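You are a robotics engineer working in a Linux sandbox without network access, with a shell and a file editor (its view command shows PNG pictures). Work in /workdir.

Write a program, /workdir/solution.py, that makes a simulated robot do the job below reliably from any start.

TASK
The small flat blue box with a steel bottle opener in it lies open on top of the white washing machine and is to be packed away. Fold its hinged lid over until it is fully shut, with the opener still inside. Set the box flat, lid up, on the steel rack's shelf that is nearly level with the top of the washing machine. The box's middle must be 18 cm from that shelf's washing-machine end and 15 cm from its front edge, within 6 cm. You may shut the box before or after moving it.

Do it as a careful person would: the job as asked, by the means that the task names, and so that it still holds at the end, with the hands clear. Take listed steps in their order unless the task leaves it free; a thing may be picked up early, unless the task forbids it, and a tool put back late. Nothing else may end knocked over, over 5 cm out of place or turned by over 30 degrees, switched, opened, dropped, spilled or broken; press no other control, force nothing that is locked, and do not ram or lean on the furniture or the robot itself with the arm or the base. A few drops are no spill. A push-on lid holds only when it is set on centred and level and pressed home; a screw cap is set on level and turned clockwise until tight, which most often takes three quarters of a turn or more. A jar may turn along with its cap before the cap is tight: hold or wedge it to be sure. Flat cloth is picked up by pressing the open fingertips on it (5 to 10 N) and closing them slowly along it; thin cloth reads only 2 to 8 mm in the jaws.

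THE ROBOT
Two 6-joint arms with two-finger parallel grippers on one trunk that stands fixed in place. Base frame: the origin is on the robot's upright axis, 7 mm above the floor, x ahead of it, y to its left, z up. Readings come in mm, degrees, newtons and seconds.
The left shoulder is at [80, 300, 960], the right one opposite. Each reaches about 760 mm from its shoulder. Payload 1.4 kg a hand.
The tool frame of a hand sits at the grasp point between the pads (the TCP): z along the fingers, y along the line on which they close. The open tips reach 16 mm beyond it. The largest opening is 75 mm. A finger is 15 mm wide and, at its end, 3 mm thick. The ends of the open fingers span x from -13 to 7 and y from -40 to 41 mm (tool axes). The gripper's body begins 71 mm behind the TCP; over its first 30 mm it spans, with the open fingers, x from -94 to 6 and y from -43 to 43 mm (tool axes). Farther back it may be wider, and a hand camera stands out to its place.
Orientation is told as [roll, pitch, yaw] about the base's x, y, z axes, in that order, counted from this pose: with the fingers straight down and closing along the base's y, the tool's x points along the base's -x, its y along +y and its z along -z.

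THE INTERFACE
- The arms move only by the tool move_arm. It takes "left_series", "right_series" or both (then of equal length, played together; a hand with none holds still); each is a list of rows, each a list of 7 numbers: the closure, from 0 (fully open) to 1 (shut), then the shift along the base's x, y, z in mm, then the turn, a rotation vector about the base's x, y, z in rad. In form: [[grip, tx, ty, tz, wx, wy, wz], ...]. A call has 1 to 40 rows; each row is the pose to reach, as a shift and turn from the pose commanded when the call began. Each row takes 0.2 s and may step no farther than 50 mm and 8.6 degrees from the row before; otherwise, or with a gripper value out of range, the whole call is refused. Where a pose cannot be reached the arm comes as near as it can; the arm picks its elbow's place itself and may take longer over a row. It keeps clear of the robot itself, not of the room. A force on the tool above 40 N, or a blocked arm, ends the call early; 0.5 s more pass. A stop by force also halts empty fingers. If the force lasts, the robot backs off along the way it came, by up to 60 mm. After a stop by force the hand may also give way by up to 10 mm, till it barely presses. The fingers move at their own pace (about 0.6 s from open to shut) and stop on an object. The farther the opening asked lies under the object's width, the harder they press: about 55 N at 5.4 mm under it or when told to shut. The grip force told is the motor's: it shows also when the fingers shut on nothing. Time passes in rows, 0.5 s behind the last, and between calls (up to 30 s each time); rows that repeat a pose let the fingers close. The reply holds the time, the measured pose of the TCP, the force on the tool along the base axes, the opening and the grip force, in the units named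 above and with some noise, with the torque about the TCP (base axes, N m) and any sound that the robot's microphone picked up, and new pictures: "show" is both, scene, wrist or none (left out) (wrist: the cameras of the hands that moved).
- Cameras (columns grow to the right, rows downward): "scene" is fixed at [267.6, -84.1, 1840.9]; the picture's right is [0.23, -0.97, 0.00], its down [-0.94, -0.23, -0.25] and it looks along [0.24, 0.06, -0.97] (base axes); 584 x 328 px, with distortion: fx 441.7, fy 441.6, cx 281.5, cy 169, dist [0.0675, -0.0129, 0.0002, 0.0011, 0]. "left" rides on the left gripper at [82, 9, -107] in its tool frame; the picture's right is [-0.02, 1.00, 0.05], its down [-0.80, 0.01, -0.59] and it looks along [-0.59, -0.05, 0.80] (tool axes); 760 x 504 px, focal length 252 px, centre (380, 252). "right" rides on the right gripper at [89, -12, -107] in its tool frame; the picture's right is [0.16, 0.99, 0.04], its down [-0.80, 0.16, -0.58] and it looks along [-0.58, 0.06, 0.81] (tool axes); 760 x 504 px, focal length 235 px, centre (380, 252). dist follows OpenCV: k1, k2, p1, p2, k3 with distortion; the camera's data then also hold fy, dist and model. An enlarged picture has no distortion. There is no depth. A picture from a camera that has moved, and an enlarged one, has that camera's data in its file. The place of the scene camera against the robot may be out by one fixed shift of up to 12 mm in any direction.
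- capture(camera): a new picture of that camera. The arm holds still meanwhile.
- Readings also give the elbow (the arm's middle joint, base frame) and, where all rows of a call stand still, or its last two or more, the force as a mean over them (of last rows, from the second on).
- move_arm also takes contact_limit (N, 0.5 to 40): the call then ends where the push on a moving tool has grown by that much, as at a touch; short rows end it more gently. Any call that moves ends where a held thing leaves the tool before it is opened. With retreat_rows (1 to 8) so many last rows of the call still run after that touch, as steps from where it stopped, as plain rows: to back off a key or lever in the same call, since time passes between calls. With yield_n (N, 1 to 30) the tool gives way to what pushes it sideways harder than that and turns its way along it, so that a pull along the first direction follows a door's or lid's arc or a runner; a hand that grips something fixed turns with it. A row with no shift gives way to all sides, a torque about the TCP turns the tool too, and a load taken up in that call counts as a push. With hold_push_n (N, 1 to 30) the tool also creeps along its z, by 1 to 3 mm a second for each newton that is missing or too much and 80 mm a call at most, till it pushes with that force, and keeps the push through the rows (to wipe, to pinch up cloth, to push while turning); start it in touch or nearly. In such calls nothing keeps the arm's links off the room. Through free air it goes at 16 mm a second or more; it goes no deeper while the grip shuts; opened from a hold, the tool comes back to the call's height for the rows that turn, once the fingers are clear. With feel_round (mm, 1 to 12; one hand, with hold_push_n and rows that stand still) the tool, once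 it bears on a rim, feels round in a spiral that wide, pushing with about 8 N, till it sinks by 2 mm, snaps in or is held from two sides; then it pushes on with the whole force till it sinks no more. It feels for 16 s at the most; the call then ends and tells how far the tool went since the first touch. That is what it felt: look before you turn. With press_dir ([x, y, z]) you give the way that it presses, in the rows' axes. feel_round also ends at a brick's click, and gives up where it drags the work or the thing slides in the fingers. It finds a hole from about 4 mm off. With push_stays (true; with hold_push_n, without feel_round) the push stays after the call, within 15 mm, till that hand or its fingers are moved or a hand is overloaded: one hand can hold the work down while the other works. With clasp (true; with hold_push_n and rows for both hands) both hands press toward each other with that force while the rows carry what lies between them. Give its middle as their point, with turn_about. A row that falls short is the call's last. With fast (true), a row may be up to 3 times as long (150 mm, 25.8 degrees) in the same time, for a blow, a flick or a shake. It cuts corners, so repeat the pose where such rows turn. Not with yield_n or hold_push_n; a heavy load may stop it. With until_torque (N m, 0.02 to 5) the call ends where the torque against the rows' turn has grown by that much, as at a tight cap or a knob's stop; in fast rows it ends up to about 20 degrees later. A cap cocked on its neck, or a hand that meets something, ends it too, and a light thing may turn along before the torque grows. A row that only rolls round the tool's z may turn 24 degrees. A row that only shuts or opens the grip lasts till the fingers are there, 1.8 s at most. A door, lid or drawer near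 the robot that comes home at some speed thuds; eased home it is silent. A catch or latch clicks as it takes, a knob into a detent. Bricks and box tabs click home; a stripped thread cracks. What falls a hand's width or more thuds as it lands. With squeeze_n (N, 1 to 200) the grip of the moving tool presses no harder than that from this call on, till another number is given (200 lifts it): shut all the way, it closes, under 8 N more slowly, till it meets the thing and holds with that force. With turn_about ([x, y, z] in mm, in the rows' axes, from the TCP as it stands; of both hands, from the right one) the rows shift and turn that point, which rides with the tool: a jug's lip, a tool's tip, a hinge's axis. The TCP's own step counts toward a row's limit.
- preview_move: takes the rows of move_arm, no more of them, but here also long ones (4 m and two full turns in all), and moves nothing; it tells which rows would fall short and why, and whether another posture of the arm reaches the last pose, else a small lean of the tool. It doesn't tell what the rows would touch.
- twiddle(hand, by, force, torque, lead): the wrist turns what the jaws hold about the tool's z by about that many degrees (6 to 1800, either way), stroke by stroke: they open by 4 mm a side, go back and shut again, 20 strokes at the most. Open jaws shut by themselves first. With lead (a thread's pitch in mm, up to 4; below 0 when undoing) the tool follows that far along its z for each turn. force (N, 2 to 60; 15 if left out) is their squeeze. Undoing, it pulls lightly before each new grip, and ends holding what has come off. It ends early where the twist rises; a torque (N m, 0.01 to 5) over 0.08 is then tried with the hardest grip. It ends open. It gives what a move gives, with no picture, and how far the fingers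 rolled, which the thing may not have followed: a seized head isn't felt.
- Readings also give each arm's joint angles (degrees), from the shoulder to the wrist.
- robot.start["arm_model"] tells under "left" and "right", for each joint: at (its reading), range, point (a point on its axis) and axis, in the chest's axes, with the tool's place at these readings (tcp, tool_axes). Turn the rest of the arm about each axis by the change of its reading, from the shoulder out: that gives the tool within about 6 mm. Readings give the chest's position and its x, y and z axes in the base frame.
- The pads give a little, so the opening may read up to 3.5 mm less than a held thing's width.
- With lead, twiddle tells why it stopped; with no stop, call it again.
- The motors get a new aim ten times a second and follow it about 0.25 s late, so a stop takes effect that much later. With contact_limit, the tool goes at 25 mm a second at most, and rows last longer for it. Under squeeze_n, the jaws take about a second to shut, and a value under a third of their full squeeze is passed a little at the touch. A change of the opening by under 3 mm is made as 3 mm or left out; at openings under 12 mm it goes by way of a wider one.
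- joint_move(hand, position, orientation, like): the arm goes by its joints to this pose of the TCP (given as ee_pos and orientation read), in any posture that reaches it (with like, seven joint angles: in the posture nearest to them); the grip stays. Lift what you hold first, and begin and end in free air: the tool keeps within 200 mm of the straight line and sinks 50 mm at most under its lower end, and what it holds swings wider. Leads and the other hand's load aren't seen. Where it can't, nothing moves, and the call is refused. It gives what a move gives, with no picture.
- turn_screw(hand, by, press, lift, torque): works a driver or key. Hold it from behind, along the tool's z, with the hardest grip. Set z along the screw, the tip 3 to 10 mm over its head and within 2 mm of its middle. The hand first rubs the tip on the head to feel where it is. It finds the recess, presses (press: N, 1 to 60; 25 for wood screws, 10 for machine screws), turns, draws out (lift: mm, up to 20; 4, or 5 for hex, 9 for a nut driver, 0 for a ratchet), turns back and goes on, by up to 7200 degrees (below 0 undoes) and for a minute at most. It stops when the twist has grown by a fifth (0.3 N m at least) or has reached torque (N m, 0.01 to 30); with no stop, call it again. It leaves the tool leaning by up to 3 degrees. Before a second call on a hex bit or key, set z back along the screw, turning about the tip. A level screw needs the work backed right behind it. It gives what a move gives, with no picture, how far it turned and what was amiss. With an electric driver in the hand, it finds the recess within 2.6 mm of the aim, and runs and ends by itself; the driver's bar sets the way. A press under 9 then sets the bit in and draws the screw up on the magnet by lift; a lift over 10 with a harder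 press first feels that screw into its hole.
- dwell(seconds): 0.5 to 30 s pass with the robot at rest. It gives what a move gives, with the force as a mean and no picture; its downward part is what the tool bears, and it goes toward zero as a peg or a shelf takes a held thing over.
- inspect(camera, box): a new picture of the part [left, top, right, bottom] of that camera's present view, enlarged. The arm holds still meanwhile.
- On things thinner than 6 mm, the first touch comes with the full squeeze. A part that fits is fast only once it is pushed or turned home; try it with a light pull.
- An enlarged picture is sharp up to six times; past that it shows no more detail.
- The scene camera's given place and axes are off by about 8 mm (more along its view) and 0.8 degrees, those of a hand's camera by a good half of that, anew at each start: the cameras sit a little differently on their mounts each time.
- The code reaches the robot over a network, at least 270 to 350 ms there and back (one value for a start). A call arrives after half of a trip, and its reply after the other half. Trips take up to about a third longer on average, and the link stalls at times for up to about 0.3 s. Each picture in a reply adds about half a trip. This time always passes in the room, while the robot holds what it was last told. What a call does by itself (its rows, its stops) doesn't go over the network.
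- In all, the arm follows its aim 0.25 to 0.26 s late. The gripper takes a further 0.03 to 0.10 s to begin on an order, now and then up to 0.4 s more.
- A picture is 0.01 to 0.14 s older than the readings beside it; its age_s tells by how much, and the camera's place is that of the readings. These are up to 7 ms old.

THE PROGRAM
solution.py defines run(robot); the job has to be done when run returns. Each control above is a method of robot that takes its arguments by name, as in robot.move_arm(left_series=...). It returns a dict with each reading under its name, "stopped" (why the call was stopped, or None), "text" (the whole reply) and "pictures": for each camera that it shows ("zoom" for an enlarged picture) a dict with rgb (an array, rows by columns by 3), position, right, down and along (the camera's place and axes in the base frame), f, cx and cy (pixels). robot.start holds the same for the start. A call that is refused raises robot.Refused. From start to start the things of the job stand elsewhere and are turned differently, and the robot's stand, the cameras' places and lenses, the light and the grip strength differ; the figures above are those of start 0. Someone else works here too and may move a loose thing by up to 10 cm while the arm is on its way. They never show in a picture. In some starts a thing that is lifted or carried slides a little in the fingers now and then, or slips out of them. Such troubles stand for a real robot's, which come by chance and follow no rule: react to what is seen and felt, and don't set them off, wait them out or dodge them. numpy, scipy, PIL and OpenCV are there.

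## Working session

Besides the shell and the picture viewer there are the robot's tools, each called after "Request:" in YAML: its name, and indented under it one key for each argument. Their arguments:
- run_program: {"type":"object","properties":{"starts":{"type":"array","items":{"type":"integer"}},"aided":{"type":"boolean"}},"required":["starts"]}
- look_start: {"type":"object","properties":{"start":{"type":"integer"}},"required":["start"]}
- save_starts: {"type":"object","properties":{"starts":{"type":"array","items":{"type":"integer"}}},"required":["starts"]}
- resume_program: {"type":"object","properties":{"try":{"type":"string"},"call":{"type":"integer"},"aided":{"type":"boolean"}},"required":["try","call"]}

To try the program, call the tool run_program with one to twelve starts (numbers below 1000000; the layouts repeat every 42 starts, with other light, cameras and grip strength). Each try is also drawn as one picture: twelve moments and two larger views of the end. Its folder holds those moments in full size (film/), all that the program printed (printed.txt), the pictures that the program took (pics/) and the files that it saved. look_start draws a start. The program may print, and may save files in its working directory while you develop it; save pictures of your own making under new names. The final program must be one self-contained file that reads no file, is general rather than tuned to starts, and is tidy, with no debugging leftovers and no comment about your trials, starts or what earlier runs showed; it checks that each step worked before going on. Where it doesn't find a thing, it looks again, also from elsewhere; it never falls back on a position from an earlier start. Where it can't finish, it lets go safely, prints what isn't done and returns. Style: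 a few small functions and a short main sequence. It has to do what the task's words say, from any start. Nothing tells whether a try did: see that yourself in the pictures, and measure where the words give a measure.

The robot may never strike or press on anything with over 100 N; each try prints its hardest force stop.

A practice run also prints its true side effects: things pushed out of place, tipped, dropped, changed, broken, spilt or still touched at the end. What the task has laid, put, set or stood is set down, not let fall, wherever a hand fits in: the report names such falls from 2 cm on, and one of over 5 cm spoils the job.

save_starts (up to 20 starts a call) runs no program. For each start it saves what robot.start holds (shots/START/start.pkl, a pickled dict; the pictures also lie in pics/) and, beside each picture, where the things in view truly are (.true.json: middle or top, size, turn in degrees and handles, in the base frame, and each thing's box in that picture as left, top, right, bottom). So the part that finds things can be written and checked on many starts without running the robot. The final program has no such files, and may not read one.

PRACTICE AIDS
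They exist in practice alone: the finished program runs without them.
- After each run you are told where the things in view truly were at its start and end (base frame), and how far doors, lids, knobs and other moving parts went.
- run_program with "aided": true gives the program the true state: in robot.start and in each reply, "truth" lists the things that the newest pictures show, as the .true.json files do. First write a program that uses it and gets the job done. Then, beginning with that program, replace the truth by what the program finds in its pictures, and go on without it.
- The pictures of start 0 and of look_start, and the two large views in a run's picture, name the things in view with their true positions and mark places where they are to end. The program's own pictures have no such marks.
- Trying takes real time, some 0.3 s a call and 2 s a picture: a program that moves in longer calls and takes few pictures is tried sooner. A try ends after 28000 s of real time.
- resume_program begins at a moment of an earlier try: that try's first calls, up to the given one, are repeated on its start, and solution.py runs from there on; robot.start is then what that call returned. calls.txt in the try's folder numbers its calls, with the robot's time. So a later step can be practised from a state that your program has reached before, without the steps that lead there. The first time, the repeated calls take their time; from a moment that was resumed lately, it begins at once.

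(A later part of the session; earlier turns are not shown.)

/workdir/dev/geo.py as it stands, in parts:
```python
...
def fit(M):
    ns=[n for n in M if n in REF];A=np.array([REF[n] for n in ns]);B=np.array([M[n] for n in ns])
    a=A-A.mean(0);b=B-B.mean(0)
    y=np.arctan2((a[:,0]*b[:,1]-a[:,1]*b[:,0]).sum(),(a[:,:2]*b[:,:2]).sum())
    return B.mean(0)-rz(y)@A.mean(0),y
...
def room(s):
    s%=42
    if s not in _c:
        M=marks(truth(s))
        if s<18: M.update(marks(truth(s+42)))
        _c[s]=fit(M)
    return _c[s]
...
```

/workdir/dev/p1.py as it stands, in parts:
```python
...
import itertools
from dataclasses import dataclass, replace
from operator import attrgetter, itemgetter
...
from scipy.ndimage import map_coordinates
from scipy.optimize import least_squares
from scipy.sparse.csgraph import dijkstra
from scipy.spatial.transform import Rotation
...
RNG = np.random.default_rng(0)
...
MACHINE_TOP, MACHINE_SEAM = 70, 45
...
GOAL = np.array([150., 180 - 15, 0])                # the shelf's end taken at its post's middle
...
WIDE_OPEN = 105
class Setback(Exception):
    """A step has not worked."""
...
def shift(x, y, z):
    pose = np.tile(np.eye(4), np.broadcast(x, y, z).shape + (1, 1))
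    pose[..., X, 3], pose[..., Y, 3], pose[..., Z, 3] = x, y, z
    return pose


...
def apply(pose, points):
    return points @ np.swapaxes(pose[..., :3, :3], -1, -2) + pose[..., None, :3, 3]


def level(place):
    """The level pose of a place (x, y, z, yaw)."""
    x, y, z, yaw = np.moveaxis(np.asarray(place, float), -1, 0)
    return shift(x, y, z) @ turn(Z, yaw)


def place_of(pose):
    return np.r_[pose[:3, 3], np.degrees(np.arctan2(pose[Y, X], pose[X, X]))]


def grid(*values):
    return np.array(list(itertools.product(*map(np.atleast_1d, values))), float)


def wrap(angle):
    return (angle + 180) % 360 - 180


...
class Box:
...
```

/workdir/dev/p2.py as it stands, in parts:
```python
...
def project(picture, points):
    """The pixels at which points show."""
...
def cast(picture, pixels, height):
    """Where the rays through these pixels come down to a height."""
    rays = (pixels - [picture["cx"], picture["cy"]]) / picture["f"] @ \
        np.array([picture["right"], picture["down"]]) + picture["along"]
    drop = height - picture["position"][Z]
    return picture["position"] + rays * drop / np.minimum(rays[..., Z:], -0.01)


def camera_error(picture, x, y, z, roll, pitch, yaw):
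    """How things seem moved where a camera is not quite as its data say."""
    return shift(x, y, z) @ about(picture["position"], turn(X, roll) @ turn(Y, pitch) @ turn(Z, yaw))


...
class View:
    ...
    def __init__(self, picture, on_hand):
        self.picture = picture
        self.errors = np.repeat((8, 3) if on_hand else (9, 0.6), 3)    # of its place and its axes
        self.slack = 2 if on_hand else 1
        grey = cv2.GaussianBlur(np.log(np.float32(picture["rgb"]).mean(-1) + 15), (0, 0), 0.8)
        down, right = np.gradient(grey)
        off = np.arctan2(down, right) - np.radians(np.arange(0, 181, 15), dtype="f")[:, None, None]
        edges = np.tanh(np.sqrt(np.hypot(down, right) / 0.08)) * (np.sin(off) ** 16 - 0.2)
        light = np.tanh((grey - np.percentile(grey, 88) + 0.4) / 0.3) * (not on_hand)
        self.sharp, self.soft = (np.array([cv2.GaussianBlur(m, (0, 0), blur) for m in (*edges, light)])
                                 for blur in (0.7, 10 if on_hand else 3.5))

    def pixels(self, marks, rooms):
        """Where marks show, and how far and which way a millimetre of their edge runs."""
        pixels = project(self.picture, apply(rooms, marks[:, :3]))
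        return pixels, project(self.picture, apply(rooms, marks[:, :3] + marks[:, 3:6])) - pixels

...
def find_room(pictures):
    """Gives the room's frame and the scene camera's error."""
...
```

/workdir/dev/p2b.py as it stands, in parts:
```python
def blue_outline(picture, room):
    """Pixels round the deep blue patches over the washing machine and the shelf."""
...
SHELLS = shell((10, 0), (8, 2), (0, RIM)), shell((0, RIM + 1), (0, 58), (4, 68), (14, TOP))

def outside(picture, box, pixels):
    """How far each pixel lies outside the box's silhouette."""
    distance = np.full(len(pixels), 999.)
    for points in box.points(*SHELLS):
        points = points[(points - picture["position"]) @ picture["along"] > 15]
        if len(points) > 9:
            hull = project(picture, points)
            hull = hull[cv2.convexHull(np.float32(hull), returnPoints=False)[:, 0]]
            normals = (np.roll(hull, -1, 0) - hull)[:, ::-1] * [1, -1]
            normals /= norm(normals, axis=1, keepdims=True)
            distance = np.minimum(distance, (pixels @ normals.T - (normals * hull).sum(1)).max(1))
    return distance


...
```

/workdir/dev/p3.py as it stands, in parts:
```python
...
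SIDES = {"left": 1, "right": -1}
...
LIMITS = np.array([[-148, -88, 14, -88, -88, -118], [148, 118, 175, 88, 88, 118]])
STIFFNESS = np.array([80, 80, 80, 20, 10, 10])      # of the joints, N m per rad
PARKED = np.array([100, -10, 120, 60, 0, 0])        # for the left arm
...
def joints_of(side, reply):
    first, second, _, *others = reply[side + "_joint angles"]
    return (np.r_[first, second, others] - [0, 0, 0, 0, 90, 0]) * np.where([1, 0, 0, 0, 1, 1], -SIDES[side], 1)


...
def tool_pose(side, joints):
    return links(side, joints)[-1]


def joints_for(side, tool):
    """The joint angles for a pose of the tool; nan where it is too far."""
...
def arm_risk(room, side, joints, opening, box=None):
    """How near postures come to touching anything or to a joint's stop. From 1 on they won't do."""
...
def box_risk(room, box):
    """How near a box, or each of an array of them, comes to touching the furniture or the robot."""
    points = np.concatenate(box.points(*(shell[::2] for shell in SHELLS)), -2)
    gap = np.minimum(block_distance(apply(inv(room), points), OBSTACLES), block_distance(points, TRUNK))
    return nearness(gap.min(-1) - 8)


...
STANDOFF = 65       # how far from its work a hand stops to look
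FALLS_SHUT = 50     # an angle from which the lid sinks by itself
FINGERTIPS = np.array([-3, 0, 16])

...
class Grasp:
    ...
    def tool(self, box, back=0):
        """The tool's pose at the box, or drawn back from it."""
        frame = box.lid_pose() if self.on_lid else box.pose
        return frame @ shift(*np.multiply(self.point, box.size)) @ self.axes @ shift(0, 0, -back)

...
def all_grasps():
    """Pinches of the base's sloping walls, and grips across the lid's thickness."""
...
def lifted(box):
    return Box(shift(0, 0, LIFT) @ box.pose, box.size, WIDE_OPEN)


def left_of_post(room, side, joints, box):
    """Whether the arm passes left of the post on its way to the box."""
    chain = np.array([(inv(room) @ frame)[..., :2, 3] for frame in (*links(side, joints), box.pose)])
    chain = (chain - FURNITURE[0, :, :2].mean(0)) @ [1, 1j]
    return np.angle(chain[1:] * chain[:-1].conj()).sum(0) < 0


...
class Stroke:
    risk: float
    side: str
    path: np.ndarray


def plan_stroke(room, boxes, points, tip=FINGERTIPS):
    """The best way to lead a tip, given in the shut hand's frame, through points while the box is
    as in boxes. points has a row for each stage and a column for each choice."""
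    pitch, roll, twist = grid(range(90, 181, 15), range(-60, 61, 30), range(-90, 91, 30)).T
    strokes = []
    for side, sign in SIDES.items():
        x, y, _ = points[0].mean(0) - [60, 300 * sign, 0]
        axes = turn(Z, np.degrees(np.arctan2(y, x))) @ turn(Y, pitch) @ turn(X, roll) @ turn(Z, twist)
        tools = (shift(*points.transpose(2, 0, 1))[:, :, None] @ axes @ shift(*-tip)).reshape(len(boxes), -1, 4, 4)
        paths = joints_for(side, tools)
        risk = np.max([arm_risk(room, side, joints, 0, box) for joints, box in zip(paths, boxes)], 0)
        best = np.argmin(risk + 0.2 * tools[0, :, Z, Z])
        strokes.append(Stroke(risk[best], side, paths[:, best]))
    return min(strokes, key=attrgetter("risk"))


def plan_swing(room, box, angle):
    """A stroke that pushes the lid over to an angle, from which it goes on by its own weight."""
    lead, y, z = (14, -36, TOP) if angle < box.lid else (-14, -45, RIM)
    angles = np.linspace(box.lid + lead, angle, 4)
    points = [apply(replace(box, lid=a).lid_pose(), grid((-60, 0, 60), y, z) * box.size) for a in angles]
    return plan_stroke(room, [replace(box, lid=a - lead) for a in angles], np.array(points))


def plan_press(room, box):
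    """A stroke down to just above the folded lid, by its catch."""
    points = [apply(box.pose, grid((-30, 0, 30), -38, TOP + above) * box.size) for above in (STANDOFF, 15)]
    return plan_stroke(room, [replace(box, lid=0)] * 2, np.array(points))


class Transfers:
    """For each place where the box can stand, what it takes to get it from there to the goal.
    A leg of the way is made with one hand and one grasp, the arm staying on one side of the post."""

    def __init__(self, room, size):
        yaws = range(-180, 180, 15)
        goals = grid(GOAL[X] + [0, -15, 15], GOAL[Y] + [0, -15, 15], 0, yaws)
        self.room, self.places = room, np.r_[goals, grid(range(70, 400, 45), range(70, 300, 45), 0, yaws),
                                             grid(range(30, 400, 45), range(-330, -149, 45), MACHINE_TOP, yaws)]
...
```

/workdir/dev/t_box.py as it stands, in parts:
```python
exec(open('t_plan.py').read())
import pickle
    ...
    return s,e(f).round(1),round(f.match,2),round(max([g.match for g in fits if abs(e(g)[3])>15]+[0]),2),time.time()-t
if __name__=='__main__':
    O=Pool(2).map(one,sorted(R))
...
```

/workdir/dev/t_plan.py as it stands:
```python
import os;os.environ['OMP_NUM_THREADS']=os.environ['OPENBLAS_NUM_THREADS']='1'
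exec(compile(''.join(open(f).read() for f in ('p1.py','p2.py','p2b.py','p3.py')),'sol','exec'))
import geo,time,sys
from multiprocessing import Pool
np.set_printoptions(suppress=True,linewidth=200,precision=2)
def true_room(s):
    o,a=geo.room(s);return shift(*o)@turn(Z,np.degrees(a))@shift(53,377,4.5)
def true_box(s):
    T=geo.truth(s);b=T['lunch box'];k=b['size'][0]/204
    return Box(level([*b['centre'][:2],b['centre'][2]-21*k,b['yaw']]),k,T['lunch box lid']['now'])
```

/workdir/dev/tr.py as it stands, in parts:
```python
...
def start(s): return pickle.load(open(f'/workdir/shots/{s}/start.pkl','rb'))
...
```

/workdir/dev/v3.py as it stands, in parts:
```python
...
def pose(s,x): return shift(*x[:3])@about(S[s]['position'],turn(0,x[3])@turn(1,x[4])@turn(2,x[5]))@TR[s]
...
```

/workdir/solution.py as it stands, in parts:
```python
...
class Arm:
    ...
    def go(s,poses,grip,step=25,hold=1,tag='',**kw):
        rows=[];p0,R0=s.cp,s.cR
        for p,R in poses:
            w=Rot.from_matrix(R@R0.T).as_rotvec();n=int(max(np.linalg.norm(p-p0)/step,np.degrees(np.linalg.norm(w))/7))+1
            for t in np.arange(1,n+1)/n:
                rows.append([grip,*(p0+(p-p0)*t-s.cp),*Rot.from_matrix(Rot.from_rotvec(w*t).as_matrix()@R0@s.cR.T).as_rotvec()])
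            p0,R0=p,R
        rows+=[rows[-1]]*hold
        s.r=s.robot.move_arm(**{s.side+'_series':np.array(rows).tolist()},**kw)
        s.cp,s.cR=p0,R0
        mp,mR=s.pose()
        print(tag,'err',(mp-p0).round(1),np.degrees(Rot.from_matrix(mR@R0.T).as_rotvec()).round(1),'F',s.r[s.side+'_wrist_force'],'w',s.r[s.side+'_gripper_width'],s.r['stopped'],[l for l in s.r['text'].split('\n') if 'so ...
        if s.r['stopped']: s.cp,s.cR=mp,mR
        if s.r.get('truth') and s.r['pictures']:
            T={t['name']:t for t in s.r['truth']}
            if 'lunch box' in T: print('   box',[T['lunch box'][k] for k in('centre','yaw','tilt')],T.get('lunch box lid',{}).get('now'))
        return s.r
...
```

```bash
cd /workdir/dev && python - <<'E'
s=open('p2b.py').read()
a=s.index('def outside')
s=s[:a]+'''class Outline:
    """What a picture shows of the box."""

    def __init__(self, picture, room, on_hand):
        self.picture, self.pixels = picture, blue_outline(picture, room)
        self.errors = HAND_CAMERA_ERRORS if on_hand else SCENE_CAMERA_ERRORS / 2

    def middle(self, height):
        return cast(self.picture, self.pixels.mean(0), height)

    def offsets(self, box):
        """How far each pixel lies outside the box's silhouette, roughly in mm."""
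        distance = np.full(len(self.pixels), 999.)
        for points in box.points(*SHELLS):
            points = points[(points - self.picture["position"]) @ self.picture["along"] > 15]
            if len(points) > 9:
                hull = project(self.picture, points)
                hull = hull[cv2.convexHull(np.float32(hull), returnPoints=False)[:, 0]]
                normals = (np.roll(hull, -1, 0) - hull)[:, ::-1] * [1, -1]
                normals /= norm(normals, axis=1, keepdims=True)
                distance = np.minimum(distance, (self.pixels @ normals.T - (normals * hull).sum(1)).max(1))
        return (distance + 0.6) * min(1.5, norm(box.pose[:3, 3] - self.picture["position"]) / self.picture["f"])


@dataclass
class Sighting:
    box: Box
    error: np.ndarray   # the last camera's
    match: float        # the share of the blue outlines that lies on the box's
    stray: float        # the share that lies well outside it


def fit_box(outlines, guess, spread):
    """Fits the box to outlines. spread: how far x, y, z, yaw, size and lid may be from the guess."""
    def sight(x):
        change = x[:6] * spread
        box = Box(level(place_of(guess.pose) + change[:4]), guess.size + change[4], guess.lid + change[5])
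        errors = [camera_error(o.picture, *o.errors * e) for o, e in zip(outlines, x[6:].reshape(-1, 6))]
        offsets = [o.offsets(replace(box, pose=error @ box.pose)) for o, error in zip(outlines, errors)]
        return box, errors[-1], np.concatenate(offsets)

    def costs(x, reach):
        off = sight(x)[2]
        return np.r_[off / np.hypot(1, off / np.where(off > 0, reach, reach / 3)), (2 + reach / 4) * x]

    x = np.zeros(6 + 6 * len(outlines))
    for reach in (40, 12, 4):
        x = least_squares(costs, x, args=(reach,), max_nfev=8, ftol=3e-3).x
    box, error, off = sight(x)
    return Sighting(box, error, np.mean(abs(off) < 2), np.mean(off > 5))


def search_box(outlines, room):
    """Finds the box wherever it stands and however it is turned. Gives the best fits first."""
    guesses = []
    for height, lid, yaw in grid((0, MACHINE_TOP), (2, 75, WIDE_OPEN), range(0, 360, 15)):
        box = Box(level([0, 0, room[Z, 3] + height, yaw]), 1.03, lid)
        middle = np.concatenate(box.points(*SHELLS)).mean(0)
        boxes = [replace(box, pose=shift(*o.middle(middle[Z]) - middle) @ box.pose) for o in outlines]
        if ((inv(room) @ boxes[0].pose)[Y, 3] + 40) * (1 if height else -1) < 30:
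            guesses.append((sum(np.sqrt(abs(o.offsets(b))).mean() for o, b in zip(outlines, boxes)), boxes[0]))
    guesses.sort(key=itemgetter(0))
    fits = [fit_box(outlines, guess, [99, 99, 4, 30, 0.05, 3]) for _, guess in guesses[:12]]
    return sorted(fits, key=lambda fit: fit.stray - fit.match)
'''
open('p2b.py','w').write(s)
s=open('p2.py').read()
s=s.replace('np.repeat((8, 3) if on_hand else (9, 0.6), 3)    # of its place and its axes','HAND_CAMERA_ERRORS if on_hand else SCENE_CAMERA_ERRORS')
s=s.replace('seeing\n\n','seeing\n\n# How far a camera\'s place and axes may be from what its data say.\nSCENE_CAMERA_ERRORS, HAND_CAMERA_ERRORS = np.repeat([[9, 0.6], [8, 3]], 3, axis=1)\n\n\n')
open('p2.py','w').write(s)

s=open('p3.py').read()
a=s.index('class Transfers')
s=s[:a]+'''def shortest_way(nodes, risk_of, spread):
    """The cheapest chain of straight moves from the first node to the second."""
    lengths = norm((nodes - nodes[:, None]) / spread, axis=-1)
    a, b = np.nonzero(np.triu(lengths <= np.sort(lengths)[:, :10].max(1), 1) | (np.arange(len(nodes)) < 2))
    costs = np.zeros_like(lengths)
    costs[a, b] = lengths[a, b] * (1 + 20 * risk_of(np.linspace(nodes[a], nodes[b], 16)).mean(0)) + 1e-3
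    after, chain = dijkstra(costs, directed=False, indices=1, return_predecessors=True)[1], [0]
    while chain[-1] != 1:
        chain.append(after[chain[-1]])
    return nodes[chain]


def relaxed(path, risk_of, spread):
    """The path pulled taut and away from all that it comes near."""
    def whole(x):
        return np.r_[path[:1], x.reshape(-1, len(spread)) * spread, path[-1:]]

    def cost(x):
        steps = np.diff(whole(x) / spread, axis=0)
        risk = 3 * risk_of(whole(x)[1:-1, None] + 1e-3 * np.r_[[0 * spread], np.diag(spread)])
        slope = (risk[:, 1:] - risk[:, :1]) / 1e-3 - 2 * tension * np.diff(steps, axis=0)
        return tension * (steps ** 2).sum() + risk[:, 0].sum(), slope.ravel()

    tension = 4 * len(path) / (1 + norm(np.diff(path / spread, axis=0), axis=1).sum()) ** 1.5
    x = (path[1:-1] / spread).ravel()
    return whole(minimize(cost, x, jac=True, method="L-BFGS-B", options={"maxfun": 80}).x)


def find_route(start, end, risk_of, spread):
    """A clear path between two postures or places; spread is how far each coordinate may stray."""
    ends, spread = np.array([start, end]), np.array(spread, float)
    for count in (0, 40, 150, 400):
        nodes = np.linspace(start, end, 8 * count) + RNG.normal(size=(8 * count, len(spread))) * spread
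        nodes = RNG.permutation(nodes[risk_of(nodes) < 0.5])[:count]
        path = along(shortest_way(np.r_[ends, nodes], risk_of, spread), np.linspace(0, 1, 40), spread)
        path = relaxed(path, risk_of, spread)
        risk = risk_of(np.linspace(path[:-1], path[1:], 4)).max(0)
        if (risk < (0.8 if count > 100 else 0.3) + np.interp(range(39), [0, 12, 26, 38], [risk[0], 0, 0, risk[-1]])).all():
            return path
    raise Setback("there is no clear way for the arm")


def plan_carry(room, side, grasp, box, target):
    """Postures that carry the box, level, from above where it stands to above its target."""
    def carried(places):
        boxes = Box(level(places), box.size, WIDE_OPEN)
        return boxes, joints_for(side, grasp.tool(boxes))

    def risk_of(places):
        boxes, joints = carried(places)
        return arm_risk(room, side, joints, 20) + box_risk(room, boxes)

    ends = np.array([place_of(lifted(b).pose) for b in (box, target)])
    held = inv(grasp.tool(lifted(box))) @ lifted(box).pose
    direct = tool_pose(side, np.linspace(*carried(ends)[1], 20)) @ held
    ends[:, 3] = np.unwrap([place_of(pose)[3] for pose in direct], period=360)[[0, -1]]
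    return carried(find_route(*ends, risk_of, [130, 100, 40, 30]))[1]


@dataclass
class Leg:
    cost: float     # with all that follows
    side: str
    grasp: Grasp
    target: Box


class Transfers:
    """For each place where the box can stand, what it takes to get it from there to the goal.
    A leg of the way is made with one hand and one grasp. A hold is that hand and grasp, with the
    arm passing either right or left of the post."""

    def __init__(self, room, size):
        yaws = range(-180, 180, 15)
        goals = grid(GOAL[X] + [0, -15, 15], GOAL[Y] + [0, -15, 15], 0, yaws)
        places = np.r_[goals, grid(range(70, 400, 45), range(70, 300, 45), 0, yaws),
                       grid(range(30, 400, 45), range(-330, -149, 45), MACHINE_TOP, yaws)]
        self.room, self.boxes = room, Box(room @ level(places), size, WIDE_OPEN)
        self.grips = [(side, grasp) for side in SIDES for grasp in all_grasps()
                      if grasp.fits(Box(np.eye(4), size, WIDE_OPEN))]
        self.effort = np.array([1 + 0.4 * grasp.on_lid + np.where(np.eye(2), 0, self.round_the_post(side))
                                for side, grasp in self.grips])
        self.risks = self.risks_at(self.boxes) + box_risk(room, lifted(self.boxes))
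        self.risks[self.risks >= 1] = np.inf
        shutting = [shutting_risk(room, Box(pose, size, WIDE_OPEN)) for pose in self.boxes.pose[:len(yaws)]]
        self.to_go = np.full(len(places), np.inf)
        self.to_go[:len(goals)] = np.resize(shutting, len(goals)) + norm(goals[:, :3] - GOAL, axis=1) / 80
        self.to_go[self.to_go >= 1] = np.inf
        for _ in range(3):
            onward = (self.effort + (self.risks + self.to_go).min(-1)[:, None]).min(-1)
            self.to_go = np.minimum(self.to_go, (self.risks + onward[..., None]).min((0, 1)))

    def round_the_post(self, side):
        """The extra cost of carrying the box round the front of the post."""
        return 0.8 if norm(self.room[:2, 3] - [60, 300 * SIDES[side]]) > 400 else np.inf

    def risks_at(self, box):
        """For each hold, the risk of taking up or setting down the box."""
        risks = []
        for side, grasp in self.grips:
            joints = joints_for(side, np.array([grasp.tool(box), grasp.tool(box, STANDOFF), grasp.tool(lifted(box))]))
            risk = arm_risk(self.room, side, joints, grasp.opening).max(0)
            left = left_of_post(self.room, side, joints[0], box)
            risks.append([np.where(left, np.inf, risk), np.where(left, risk, np.inf)])
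        return np.array(risks)

    def next_legs(self, box):
        """The legs that can begin where the box stands, the best first."""
        legs = []
        for (side, grasp), taking, effort, setting in zip(self.grips, self.risks_at(box), self.effort, self.risks):
            if taking.min() < 1.2 and grasp.fits(box) and (grasp.on_lid or box.lid > STAYS_OPEN):
                for costs in taking.min() + effort[taking.argmin(), :, None] + setting + self.to_go:
                    target = replace(self.boxes, pose=self.boxes.pose[costs.argmin()])
                    legs.append(Leg(costs.min(), side, grasp, target))
        return sorted((leg for leg in legs if leg.cost < np.inf), key=attrgetter("cost"))
'''
s=s.replace('''def shortest_way''','''def shutting_risk(room, box):
    return max(plan_swing(room, box, FALLS_SHUT).risk, plan_press(room, box).risk)


def shortest_way''')
s=s.replace("FINGERTIPS = np","STAYS_OPEN = 92     # and one from which it can't\nFINGERTIPS = np")
open('p3.py','w').write(s)
s=open('p1.py').read()
s=s.replace('import least_squares\n','import least_squares, minimize\n').replace('''def wrap(''','''def along(path, shares, scale=1):
    """The points at these shares of a path's length."""
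    lengths = np.r_[0, np.cumsum(norm(np.diff(path / scale, axis=0), axis=1) + 1e-9)]
    return np.transpose([np.interp(shares, lengths / lengths[-1], column) for column in path.T])


def wrap(''')
open('p1.py','w').write(s)
E
cat > t_plan2.py <<'E'
exec(open('t_plan.py').read())
def gname(g): return ('lid' if g.on_lid else 'wall')+str([int(v) for v in g.point[:2]]).replace(' ','')
def route(room,side,a,b,op,box):
    f=lambda q:arm_risk(room,side,q,op,box)
    try: return f'{f(find_route(a,b,f,[30,35,40,40,30,40])).max():.1f}'
    except Setback: return 'NOROUTE'
def one(s):
    t=time.time();room,box=true_room(s),true_box(s);T=Transfers(room,box.size)
    park=lambda side:PARKED*[SIDES[side],1,1,1,1,1]
    out=f'{s} park '+' '.join(route(room,sd,joints_of(sd,geo.start(s)),park(sd),75,box) for sd in SIDES)
    box=replace(box,lid=105)
    for k in range(4):
        legs=T.next_legs(box)
        for i,l in enumerate(legs[:8]):
            try: path=plan_carry(room,l.side,l.grasp,box,l.target);break
            except Setback: pass
        else: out+=' NO CARRY';break
        held=inv(l.grasp.tool(box))@box.pose;B=replace(box,pose=tool_pose(l.side,path)@held);P=(inv(room)@B.pose)[:,:3,3]
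        p=place_of(inv(room)@l.target.pose)
        out+=f' | #{i} {l.cost:.1f} {l.side[0]} {gname(l.grasp)} in {route(room,l.side,park(l.side),joints_for(l.side,l.grasp.tool(box,STANDOFF)),l.grasp.opening,box)} a{arm_risk(room,l.side,path,20).max():.1f} b{box_risk(room,B).max():.1f} x{P[:,0].min():.0f} z{P[:,2].max():.0f} {str(p.round().astype(int).tolist()).replace(" ","")}'
        box=l.target
        if norm(p[:3]-GOAL)<25 and shutting_risk(room,box)<1: out+=f' shut {shutting_risk(room,box):.1f}';break
    return out+f' ({time.time()-t:.0f}s)'
if __name__=='__main__':
    for o in Pool(2).imap(one,map(int,sys.argv[1:]) if sys.argv[1:] else range(42)): print(o,flush=True)
E
time python t_plan2.py
```

```text
0 park 0.0 0.0 | #0 2.3 r wall[-55,-64] in 0.0 a0.1 b0.1 x-7 z115 [135,165,0,-15] shut 0.1 (4s)
1 park 0.0 0.0 | #0 2.8 l wall[-55,-64] in 0.0 a0.1 b0.0 x112 z116 [120,-195,70,-60] | #0 1.5 l lid[-70,-35] in 0.0 a0.1 b0.0 x120 z116 [150,165,0,0] shut 0.1 (5s)
2 park 0.0 0.0 | #0 2.5 r lid[70,-35] in 0.0 a0.2 b0.0 x21 z121 [150,165,0,150] shut 0.1 (4s)
3 park 0.0 0.0 | #0 2.6 l lid[77,-15] in 0.0 a0.0 b0.0 x-10 z121 [150,165,0,135] shut 0.1 (3s)
4 park 0.0 0.0 | #0 3.1 r wall[-99,-25] in 0.0 a0.0 b0.0 x30 z116 [30,-240,70,-60] | #0 2.0 l wall[-55,-64] in 0.0 a0.1 b0.1 x-109 z119 [150,165,0,-15] shut 0.1 (5s)
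5 park 0.0 0.0 | #0 2.6 r wall[99,-25] in 0.0 a0.0 b0.0 x99 z123 [165,-150,70,-45] | #0 1.5 l lid[-70,-35] in 0.0 a0.0 b0.0 x150 z115 [150,165,0,15] shut 0.0 (4s)
6 park 0.0 0.0 | #0 3.0 l wall[55,-64] in 0.0 a0.2 b0.0 x92 z120 [165,-150,70,-150] | #0 1.6 l wall[-99,-25] in 0.0 a0.1 b0.0 x150 z114 [150,165,0,-135] shut 0.4 (4s)
7 park 0.0 0.0 | #0 2.3 r lid[-77,-15] in 0.0 a0.0 b0.0 x-58 z115 [150,165,0,45] shut 0.1 (3s)
8 park 0.0 0.0 | #0 3.3 l lid[70,-35] in 0.2 a1.1 b0.2 x-102 z117 [150,165,0,135] shut 0.0 (4s)
9 park 0.0 0.0 | #0 2.4 l wall[-99,-25] in 0.3 a0.2 b0.1 x-161 z141 [150,165,0,-45] shut 0.2 (8s)
10 park 0.0 0.0 | #0 2.8 r wall[-99,-25] in 0.1 a0.0 b0.0 x165 z121 [165,-195,70,-60] | #0 1.5 l lid[-77,-15] in 0.0 a0.0 b0.0 x150 z117 [150,165,0,45] shut 0.0 (4s)
11 park 0.0 0.0 | #0 2.7 r lid[70,-35] in 0.0 a0.1 b0.0 x96 z120 [205,115,0,-150] | #0 1.1 l wall[55,-64] in 0.0 a0.0 b0.0 x150 z50 [150,165,0,150] shut 0.0 (3s)
12 park 0.0 0.0 | #0 3.8 l wall[55,-64] in 0.2 a0.4 b0.0 x98 z116 [120,-195,70,-165] | #0 2.1 l wall[-99,-25] in 0.0 a0.5 b0.1 x120 z115 [150,165,0,-135] shut 0.3 (5s)
13 park 0.0 0.1 | #0 2.2 r lid[70,-35] in 0.0 a0.0 b0.0 x86 z120 [150,165,0,-120] shut 0.7 (3s)
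14 park 0.4 2.6 | #0 2.8 r lid[70,-35] in 0.0 a0.1 b0.0 x172 z119 [205,115,0,-150] | #0 1.2 l wall[55,-64] in 0.0 a0.0 b0.0 x150 z51 [150,165,0,135] shut 0.1 (4s)
15 park 0.0 0.0 | #0 2.6 r wall[99,5] in 0.0 a0.0 b0.0 x120 z120 [120,-195,70,-60] | #0 1.5 l lid[-77,-15] in 0.0 a0.0 b0.0 x120 z117 [150,165,0,30] shut 0.0 (4s)
16 park 0.1 0.0 | #0 3.1 l wall[-55,-64] in 0.0 a0.4 b0.0 x110 z118 [165,-195,70,-45] | #0 1.6 l lid[-70,-35] in 0.1 a0.1 b0.0 x150 z113 [150,165,0,-30] shut 0.1 (4s)
17 park 0.0 0.1 | #0 2.6 r lid[70,-35] in 0.0 a0.0 b0.0 x145 z119 [205,115,0,-150] | #0 1.1 l wall[55,-64] in 0.0 a0.0 b0.0 x150 z50 [150,165,0,135] shut 0.0 (4s)
18 park 0.0 0.0 | #0 2.3 l lid[70,-35] in 0.0 a0.0 b0.0 x-148 z118 [150,165,0,120] shut 0.1 (3s)
19 park 0.0 0.0 | #0 2.3 l lid[70,-35] in 0.0 a0.0 b0.0 x-94 z120 [150,165,0,135] shut 0.1 (3s)
20 park 0.0 0.1 | #0 2.2 r wall[-99,-25] in 0.0 a0.0 b0.0 x-18 z120 [135,165,0,-30] shut 0.1 (4s)
21 park 0.0 0.0 | #0 2.9 r wall[-55,-64] in 0.0 a0.0 b0.0 x172 z117 [210,-150,70,-30] | #0 1.8 l lid[-77,-15] in 0.2 a0.3 b0.0 x150 z115 [150,165,0,15] shut 0.0 (4s)
22 park 0.0 0.0 | #0 2.1 l wall[-55,-64] in 0.0 a0.1 b0.1 x-23 z123 [150,165,0,-15] shut 0.2 (3s)
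23 park 0.0 0.0 | #0 3.8 r lid[50,-42] in 0.1 a0.0 b0.0 x30 z115 [30,-285,70,60] | #0 2.3 r lid[-70,-35] in 0.0 a0.0 b0.0 x-22 z119 [150,165,0,45] shut 0.0 (4s)
24 park 0.0 0.1 | #0 1.9 r wall[-55,-64] in 0.0 a0.0 b0.0 x-3 z119 [150,165,0,-15] shut 0.0 (3s)
25 park 0.0 0.0 | #0 2.3 l lid[70,-35] in 0.0 a0.0 b0.0 x-18 z117 [150,165,0,135] shut 0.0 (4s)
26 park 0.0 0.0 | #0 2.3 l lid[70,-35] in 0.0 a0.0 b0.0 x-44 z120 [150,165,0,135] shut 0.1 (3s)
27 park 0.0 0.0 | #0 2.3 l lid[70,-35] in 0.0 a0.0 b0.0 x-57 z120 [150,165,0,135] shut 0.0 (3s)
28 park 0.0 0.0 | #0 2.3 r lid[-77,-15] in 0.0 a0.0 b0.0 x-22 z116 [150,165,0,45] shut 0.0 (3s)
29 park 0.0 0.0 | #0 1.9 l wall[-55,-64] in 0.0 a0.1 b0.1 x-113 z145 [150,165,0,-15] shut 0.1 (4s)
30 park 0.0 0.1 | #0 2.1 r wall[-55,-64] in 0.0 a0.1 b0.0 x1 z121 [150,165,0,-15] shut 0.1 (4s)
31 park 0.0 0.0 | #0 2.6 r wall[-99,-25] in 0.2 a0.2 b0.1 x-8 z117 [135,150,0,-30] shut 0.1 (4s)
32 park 0.0 0.9 | #0 2.0 r lid[70,-35] in 0.0 a0.0 b0.0 x141 z119 [150,165,0,-120] shut 0.3 (3s)
33 park 0.0 0.4 | #0 2.1 r wall[-55,-64] in 0.0 a0.1 b0.1 x-14 z130 [150,165,0,-15] shut 0.1 (4s)
34 park 0.0 0.1 | #0 1.5 l lid[-70,-35] in 0.0 a0.0 b0.0 x150 z117 [150,165,0,-30] shut 0.1 (3s)
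35 park 0.0 0.0 | #0 2.3 l lid[77,-15] in 0.0 a0.0 b0.0 x-25 z122 [150,165,0,120] shut 0.1 (3s)
36 park 0.0 0.8 | #0 2.6 r lid[-50,-42] in 0.0 a0.0 b0.0 x137 z116 [165,-150,70,120] | #0 1.1 l wall[55,-64] in 0.0 a0.0 b0.0 x150 z113 [150,165,0,135] shut 0.0 (4s)
37 park 0.0 0.1 | #0 2.4 r lid[-70,-35] in 0.0 a0.1 b0.1 x-83 z126 [150,165,0,60] shut 0.0 (5s)
38 park 0.0 0.0 | #0 3.0 l wall[-55,-64] in 0.0 a0.1 b0.0 x72 z117 [120,-150,70,-45] | #0 1.7 l lid[-70,-35] in 0.1 a0.2 b0.0 x120 z112 [150,165,0,0] shut 0.1 (4s)
39 park 0.0 0.0 | #0 2.3 l lid[77,-15] in 0.0 a0.0 b0.1 x-62 z127 [150,165,0,120] shut 0.0 (4s)
40 park 0.0 0.0 | #0 3.1 r lid[-70,-35] in 0.1 a0.0 b0.0 x113 z115 [210,-150,70,75] | #0 1.6 l lid[77,-15] in 0.0 a0.0 b0.0 x150 z115 [150,165,0,105] shut 0.0 (4s)
41 park 0.5 0.0 | #0 3.7 l lid[-50,-42] in 0.0 a0.0 b0.0 x55 z118 [165,-150,70,105] | #0 2.1 l wall[55,-64] in 0.0 a0.5 b0.0 x150 z111 [150,165,0,120] shut 0.3 (4s)
real	1m23.126s
user	2m37.800s
sys	0m2.891s
```

```bash
cd /workdir/dev && cat > p4.py <<'E'


# ---------------------------------------------------------------- acting

BRISK, STEADY, SLOW = 36, 20, 12    # top speeds, in mm a row
BOX_WEIGHT = 2.5                    # N


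class Arm:
    def __init__(self, robot, side):
        self.robot, self.side, self.reply = robot, side, robot.start
        self.aim, self.opening = self.joints, 75
        self.error = np.eye(4)      # from where the hand truly is to where it is read

    @property
    def joints(self):
        return joints_of(self.side, self.reply)

    @property
    def tool(self):
        return tool_pose(self.side, self.joints)

    @property
    def width(self):
        return self.reply[self.side + "_gripper_width"]

    def send(self, postures):
        postures = np.clip(postures, LIMITS[0] + 1, LIMITS[1] - 1)
        start, tools = tool_pose(self.side, self.aim), tool_pose(self.side, postures)
        turns = Rotation.from_matrix((tools @ inv(start))[:, :3, :3]).as_rotvec()
        rows = np.c_[np.full(len(tools), 1 - self.opening / 75), (tools - start)[:, :3, 3], turns]
        self.reply, self.aim = self.robot.move_arm(**{self.side + "_series": rows.tolist()}), postures[-1]
        log_move(self, rows)  #D
        if self.reply["stopped"] or "out of reach" in self.reply["text"]:
            self.aim = self.joints
            raise Setback(f"the {self.side} arm stopped short ({self.reply['stopped'] or 'out of reach'})")

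    def follow(self, path, speed):
        """Goes along a path of postures, easing in and out of every call."""
        path = along(np.r_[[self.aim], path], np.linspace(0, 1, 500))
        steps = norm(np.diff(tool_pose(self.side, path), axis=0) * [200, 200, 200, 1], axis=(1, 2))
        lengths = np.r_[0, np.cumsum(np.maximum(steps, 5 * abs(np.diff(path, axis=0)).max(1)))]
        calls = int(1.6 * lengths[-1] / speed / 38) + 1
        rows = int(1.6 * lengths[-1] / speed / calls) + 2
        eased = np.sin(np.linspace(0, np.pi / 2, rows + 1)[1:]) ** 2
        for call in range(calls):
            self.send(np.transpose([np.interp((call + eased) / calls * lengths[-1], lengths, q) for q in path.T]))

    def settle(self, posture, within=3):
        """Aims beyond a posture till the soft joints are there."""
        for _ in range(4):
            if norm((self.tool - tool_pose(self.side, posture)) * [60, 60, 60, 1]) < within:
                break
            self.send([posture + (self.aim - self.joints).clip(-8, 8)])

    def posture_for(self, tool):
        """The readings at which the hand truly has this pose, as nearly as the joints allow."""
        def miss(joints):
            return ((tool_pose(self.side, joints) - self.error @ tool) * [30, 30, 30, 1]).ravel()
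        low, high = LIMITS + [[3], [-3]]
        return least_squares(miss, self.joints.clip(low + 1, high - 1), bounds=(low, high)).x

    def reach(self, tool):
        posture = self.posture_for(tool)
        self.follow([posture], SLOW)
        self.settle(posture)

    def grip(self, opening):
        self.opening = opening
        self.send([self.aim] * 4)

    def strain(self, postures, point, force):
        """How far beyond postures to aim, so that a point of the hand pulls upward with a force."""
        def height(joints):
            return (tool_pose(self.side, joints) @ shift(*point))[..., Z, 3] / 1000
        postures = np.asarray(postures)[..., None, :]
        levers = (height(postures + np.eye(6)) - height(postures)) / np.radians(1)
        return np.degrees(force * levers / STIFFNESS)


class Job:
    """The robot and what it knows of the room and the box."""

    def __init__(self, robot):
        self.robot, self.arms = robot, {side: Arm(robot, side) for side in SIDES}
        (_, self.room, self.scene_error), *_ = find_room(robot.start["pictures"])
        self.box, self.transfers = None, None
        with suppress(Setback):
            self.box = search_box([self.scene_outline(robot.start["pictures"]["scene"])], self.room)[0].box
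        log_room(self)  #D

    def scene_outline(self, picture):
        fix = inv(self.scene_error)
        axes = {name: fix[:3, :3] @ picture[name] for name in ("right", "down", "along")}
        return Outline({**picture, **axes, "position": apply(fix, picture["position"])[0]}, self.room, False)

    def hand_outline(self, side):
        return Outline(self.robot.capture(camera=side)["pictures"][side], self.room, True)

    def travel(self, side, posture, opening):
        arm = self.arms[side]
        widest, arm.opening = max(arm.opening, opening), opening
        path = find_route(arm.joints, posture, lambda joints: arm_risk(self.room, side, joints, widest, self.box),
                          [30, 35, 40, 40, 30, 40])
        arm.follow(path[1:], BRISK)

    def park(self, *sides):
        for side in sides:
            parked = PARKED * [SIDES[side], 1, 1, 1, 1, 1]
            if norm(self.arms[side].aim - parked) > 10:
                self.travel(side, parked, self.arms[side].opening)

    def bring(self, side, tool, opening):
        """Brings one hand to a pose, with the other arm out of the way."""
        self.park(*SIDES.keys() - {side})
        self.travel(side, joints_for(side, tool), opening)
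        return self.arms[side]

    def off_goal(self):
        return norm((inv(self.room) @ self.box.pose)[:3, 3] - GOAL)


def scene_close_up(job):
    """The box's outline in an enlarged scene picture."""
    picture = job.robot.capture(camera="scene")["pictures"]["scene"]
    pixels, size = job.scene_outline(picture).pixels, picture["rgb"].shape[1::-1]
    frame = np.clip([pixels.min(0) - 40, pixels.max(0) + 40], 0, size).astype(int).ravel().tolist()
    return job.scene_outline(job.robot.inspect(camera="scene", box=frame)["pictures"]["zoom"])


def look_from_afar(job, spot):
    view = plan_stroke(job.room, [job.box], spot[None, None], tip=np.array([0, 0, 240]))
    if view.risk >= 1:
        raise Setback("no hand can look there")
    job.bring(view.side, view.tools[0], 0)
    return job.hand_outline(view.side)


def find_box(job):
    """Looks for the box with the scene camera and a hand's, from more places if need be."""
    job.park(*SIDES)
    outlines, spots = [], list(apply(job.room, np.array([GOAL + [0, 0, 70], [110, -240, 140], [220, -40, 110]])))
    if job.box:
        spots.insert(0, job.box.pose[:3, 3] + [0, 0, 70])
    with suppress(Setback):
        outlines.append(scene_close_up(job))
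        sighting = search_box(outlines, job.room)[0]
        log_box(job, "scene", sighting)  #D
        if sighting.match > 0.7:
            job.box = sighting.box
            spots.insert(0, job.box.pose[:3, 3] + [0, 0, 70])
    for spot in spots:
        with suppress(Setback):
            sighting = search_box([look_from_afar(job, spot)] + outlines, job.room)[0]
            log_box(job, "afar", sighting)  #D
            if sighting.match > 0.55 and sighting.stray < 0.05:
                job.box = sighting.box
                return
    raise Setback("the box is not to be found")


def look_closely(job, arm):
    """Finds the box in the camera of a hand that is about to touch it."""
    sighting = fit_box([job.hand_outline(arm.side)], job.box, [10, 10, 3, 3, 0.002, 2])
    log_box(job, "close", sighting)  #D
    moved = norm((sighting.box.pose - job.box.pose) * [100, 0, 0, 1])
    if sighting.match < 0.3 or sighting.stray > 0.05 or moved > 30 or abs(sighting.box.lid - job.box.lid) > 12:
        raise Setback("the box is not as it was")
    job.box, arm.error = sighting.box, sighting.error


def begin_stroke(job, stroke):
    """Brings the shut hand to a stroke's start. Gives the arm and the poses for the box as it is."""
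    if stroke.risk >= 1.5:
        raise Setback("the lid is out of reach")
    planned = job.box.pose
    arm = job.bring(stroke.side, stroke.tools[0], 0)
    look_closely(job, arm)
    return arm, job.box.pose @ inv(planned) @ stroke.tools


def swing_lid(job, angle, ends_at):
    arm, tools = begin_stroke(job, plan_swing(job.room, job.box, angle))
    arm.reach(tools[0])
    path = [arm.posture_for(tool) for tool in tools[1:]]
    arm.follow(path, SLOW)
    job.box = replace(job.box, lid=ends_at)
    look_closely(job, arm)


def press_lid(job):
    """Presses the folded lid harder and harder till its catch clicks."""
    arm, (above, near) = begin_stroke(job, plan_press(job.room, job.box))
    arm.reach(near)
    touch = arm.posture_for(shift(0, 0, -15) @ near)
    for force in range(4, 35, 5):
        arm.follow([touch + arm.strain(touch, FINGERTIPS, -force)], SLOW)
        touch = arm.joints if force == 4 else touch
        clicked = "click" in str(arm.reply.get("heard"))
        if clicked:
            break
    arm.follow([touch, arm.posture_for(above)], STEADY)
    if not clicked:
        raise Setback("the catch has not clicked")
    job.box = replace(job.box, lid=0)
    look_closely(job, arm)


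def choose_leg(job):
    for leg in job.transfers.next_legs(job.box)[:12]:
        with suppress(Setback):
            plan_carry(job.room, leg.side, leg.grasp, job.box, leg.target)
            log_leg(job, leg)  #D
            return leg
    raise Setback("no grasp gets the box to its place")


def check_grip(arm, grasp):
    if not (20 < arm.width < 40 if grasp.on_lid else 0.8 < arm.width < 10):
        raise Setback("the box is not in the jaws")


def carry_box(job):
    """Takes the box one leg of its way and sets it down."""
    leg = choose_leg(job)
    grasp = leg.grasp
    arm = job.bring(leg.side, grasp.tool(job.box, STANDOFF), grasp.opening)
    for back in (STANDOFF / 2, 0):
        look_closely(job, arm)
        arm.reach(grasp.tool(job.box, back))
    path = plan_carry(job.room, leg.side, grasp, job.box, leg.target)
    misread = arm.posture_for(grasp.tool(job.box)) - joints_for(leg.side, grasp.tool(job.box))
    log("misread", misread.round(1))  #D
    arm.grip(0)
    check_grip(arm, grasp)
    log_true(job, "gripped", job.box)  #D

    middle = (inv(grasp.tool(leg.target)) @ leg.target.pose @ shift(0, 25, 50))[:3, 3]
    aims = path + misread + arm.strain(path, middle, BOX_WEIGHT)
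    arm.follow([arm.posture_for(grasp.tool(replace(job.box, lid=WIDE_OPEN))), aims[0]], SLOW)
    arm.settle(path[0] + misread, 6)
    check_grip(arm, grasp)
    log_true(job, "lifted", lifted(job.box), arm, path[0] + misread)  #D
    arm.follow(aims[2:], STEADY)
    log_true(job, "over", lifted(leg.target), arm, path[-1] + misread)  #D
    check_grip(arm, grasp)

    down = joints_for(leg.side, grasp.tool(leg.target)) + misread
    arm.follow([down + arm.strain(down, middle, -1)], SLOW)
    log_true(job, "down", leg.target, arm, down)  #D
    job.box, arm.error = leg.target, arm.tool @ inv(grasp.tool(leg.target))
    arm.send([arm.joints])
    arm.grip(grasp.opening)
    arm.follow([arm.posture_for(grasp.tool(job.box, back)) for back in (STANDOFF / 2, STANDOFF)], SLOW)
    look_closely(job, arm)


def move_box(job):
    """Does the next thing that gets the box nearer to its place."""
    job.transfers = job.transfers or Transfers(job.room, job.box.size)

    def cost(box):
        return min([leg.cost for leg in job.transfers.next_legs(box)], default=99)

    if job.box.lid < STAYS_OPEN:
        risk = plan_swing(job.room, job.box, WIDE_OPEN).risk
        if risk < 1 and cost(replace(job.box, lid=WIDE_OPEN)) + risk + 0.1 < cost(job.box):
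            return swing_lid(job, WIDE_OPEN, WIDE_OPEN)
    carry_box(job)


def run(robot):
    robot = log_robot(robot)  #D
    job = Job(robot)
    try:
        find_box(job)
        for _ in range(6):
            if job.off_goal() < 35 and shutting_risk(job.room, job.box) < 1.5:
                break
            move_box(job)
        swing_lid(job, FALLS_SHUT, 2)
        press_lid(job)
        job.park(*SIDES)
        print("Done")
    except Setback as setback:
        print("SETBACK", setback)
E
cat > plog.py <<'E'


# ---- dev logging
np.set_printoptions(suppress=True, linewidth=220, precision=1)
LOG = open("log.txt", "w")
STATE = {}
def log(*a): print(*a, file=LOG, flush=True)
class LogRobot:
    def __init__(self, r): self.r = r; self.start = r.start; self.Refused = r.Refused; self.n = 0; self.see(r.start)
    def see(self, r):
        for t in r.get("truth") or []: STATE[t["name"]] = t
    def __getattr__(self, name):
        def f(**k):
            r = getattr(self.r, name)(**k); self.n += 1; self.see(r); STATE["n"] = self.n; STATE["t"] = r.get("time", STATE.get("t"))
            return r
        return f
def log_robot(r): return LogRobot(r)
def tbox():
    b = STATE.get("lunch box")
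    if not b: return None
    k = max(b["size"]) / 204
    return Box(level([*b["centre"][:2], b["centre"][2] - 21 * k, b["yaw"]]), k, STATE["lunch box lid"]["now"])
def terr(box):
    t = tbox()
    if t is None: return ""
    d = place_of(box.pose) - place_of(t.pose); d[3] = wrap(d[3])
    return f"ERR {d} size {100*(box.size-t.size):.1f} lid {box.lid-t.lid:.1f} tilt {STATE['lunch box'].get('tilt')}"
def log_move(arm, rows):
    r = arm.reply
    extra = [l for l in r["text"].splitlines() if not l.startswith(("left_", "right_", "time", "chest", "truth"))]
    log(f"  {STATE['n']} t{r['time']:.0f} {arm.side[0]} n{len(rows)} lag {(arm.tool - tool_pose(arm.side, arm.aim))[:3, 3]} dq {arm.joints - arm.aim} F {np.array(r[arm.side + '_wrist_force']).round()} w {arm.width}", r.get("heard", ""), r["stopped"] or "", str(extra)[:300] if extra else "")
def log_room(job): log("room", place_of(job.room), "box", job.box and (place_of(inv(job.room) @ job.box.pose), terr(job.box)))
def log_box(job, tag, s):
    log(STATE.get("n"), tag, place_of(inv(job.room) @ s.box.pose), f"size {s.box.size:.3f} lid {s.box.lid:.0f} match {s.match:.2f} stray {s.stray:.2f} rot", np.degrees(Rotation.from_matrix(s.error[:3, :3]).as_rotvec()), "sh", (s.error @ s.box.pose - s.box.pose)[:3, 3], terr(s.box))
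def log_leg(job, l): log("LEG", l.side, "lid" if l.grasp.on_lid else "wall", np.array(l.grasp.point), f"{l.cost:.2f}", place_of(inv(job.room) @ l.target.pose), "q", joints_for(l.side, l.grasp.tool(job.box)))
def log_true(job, tag, box, arm=None, q=None):
    if tbox() is not None:
        job.robot.capture(camera=arm.side if arm else "scene")
    log(STATE.get("n"), tag, terr(box), "" if arm is None else (arm.tool - tool_pose(arm.side, q))[:3, 3])
E
cat > build.sh <<'E'
#!/bin/bash
# build.sh [final]
cd /workdir/dev
if [ "$1" = final ]; then cat p1.py p2.py p2b.py p3.py p4.py | grep -v '#D$' > ../solution.py
else cat p1.py p2.py p2b.py p3.py p4.py plog.py > ../solution.py; fi
python -c "compile(open('../solution.py').read(),'s','exec')"
E
chmod +x build.sh
python - <<'E'
s=open('p3.py').read()
s=s.replace('    path: np.ndarray\n','    tools: np.ndarray\n').replace('side, paths[:, best]','side, tools[:, best]')
open('p3.py','w').write(s)
s=open('p1.py').read()
s=s.replace('from dataclasses','from contextlib import suppress\nfrom dataclasses')
open('p1.py','w').write(s)
E
./build.sh
```

```text
(no output)
```

Request:
run_program:
  starts: [5]
  aided: true

```text
start 5: the program ran to its end; ended at 255 s after 80 calls; force stops 0; side effects: none; picture: runs/014_start5/film.png
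truly, at the start (base frame, mm): lunch box middle [489.0, -258.0, 876.0], turned -124.0 degrees; lunch box lid middle [549.0, -299.0, 978.0], turned to 72.7 degrees (shut 0.0, open 105.0); washing machine program dial middle [320.0, -342.0, 780.0], turned to 0.0 degrees (shut 0.0, open 315.0); bottle opener middle [464.0, -242.0, 860.0], turned -124.0 degrees; washing machine soap drawer middle [424.0, -168.0, 773.0], slid to 0.0 (shut 0.0, open 200.0); washing machine power button middle [318.0, -498.0, 764.0], slid to -0.0 (shut 0.0, open 2.0); washing machine start button middle [311.0, -602.0, 764.0], slid to -0.0 (shut 0.0, open 2.0); blue hot box upper catch middle [303.0, 187.0, 519.0], turned to -0.0 degrees (shut 0.0, open 90.0); washing machine door middle [328.0, -350.0, 446.0], turned to 0.0 degrees (shut 0.0, open 130.0)
truly, at the end (base frame, mm): lunch box middle [560.0, 174.0, 806.0], turned 8.0 degrees; lunch box lid middle [561.0, 171.0, 852.0], turned to -0.0 degrees (shut 0.0, open 105.0); washing machine power button middle [318.0, -498.0, 764.0], slid to -0.0 (shut 0.0, open 2.0); washing machine start button middle [311.0, -602.0, 764.0], slid to -0.0 (shut 0.0, open 2.0); washing machine program dial middle [320.0, -342.0, 780.0], turned to 0.0 degrees (shut 0.0, open 315.0)
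truly, parts that move: lunch box lid turns from 0 (shut) to 105 (open) degrees: 72.7 at the start, -0 to 105 on the way, -0 at the end; washing machine program dial turns from 0 (shut) to 315 (open) degrees: 0 at the start, 0 to 0 on the way, 0 at the end; washing machine soap drawer slides from 0 (shut) to 200 (open) mm: 0 at the start, 0 to 0 on the way, 0 at the end; washing machine power button slides from 0 (shut) to 2 (open) mm: -0 at the start, -0 to -0 on the way, -0 at the end; washing machine start button slides from 0 (shut) to 2 (open) mm: -0 at the start, -0 to -0 on the way, -0 at the end; blue hot box upper catch turns from 0 (shut) to 90 (open) degrees: -0 at the start, -0 to -0 on the way, -0 at the end; washing machine door turns from 0 (shut) to 130 (open) degrees: 0 at the start, 0 to 0 on the way, 0 at the end
Done
```

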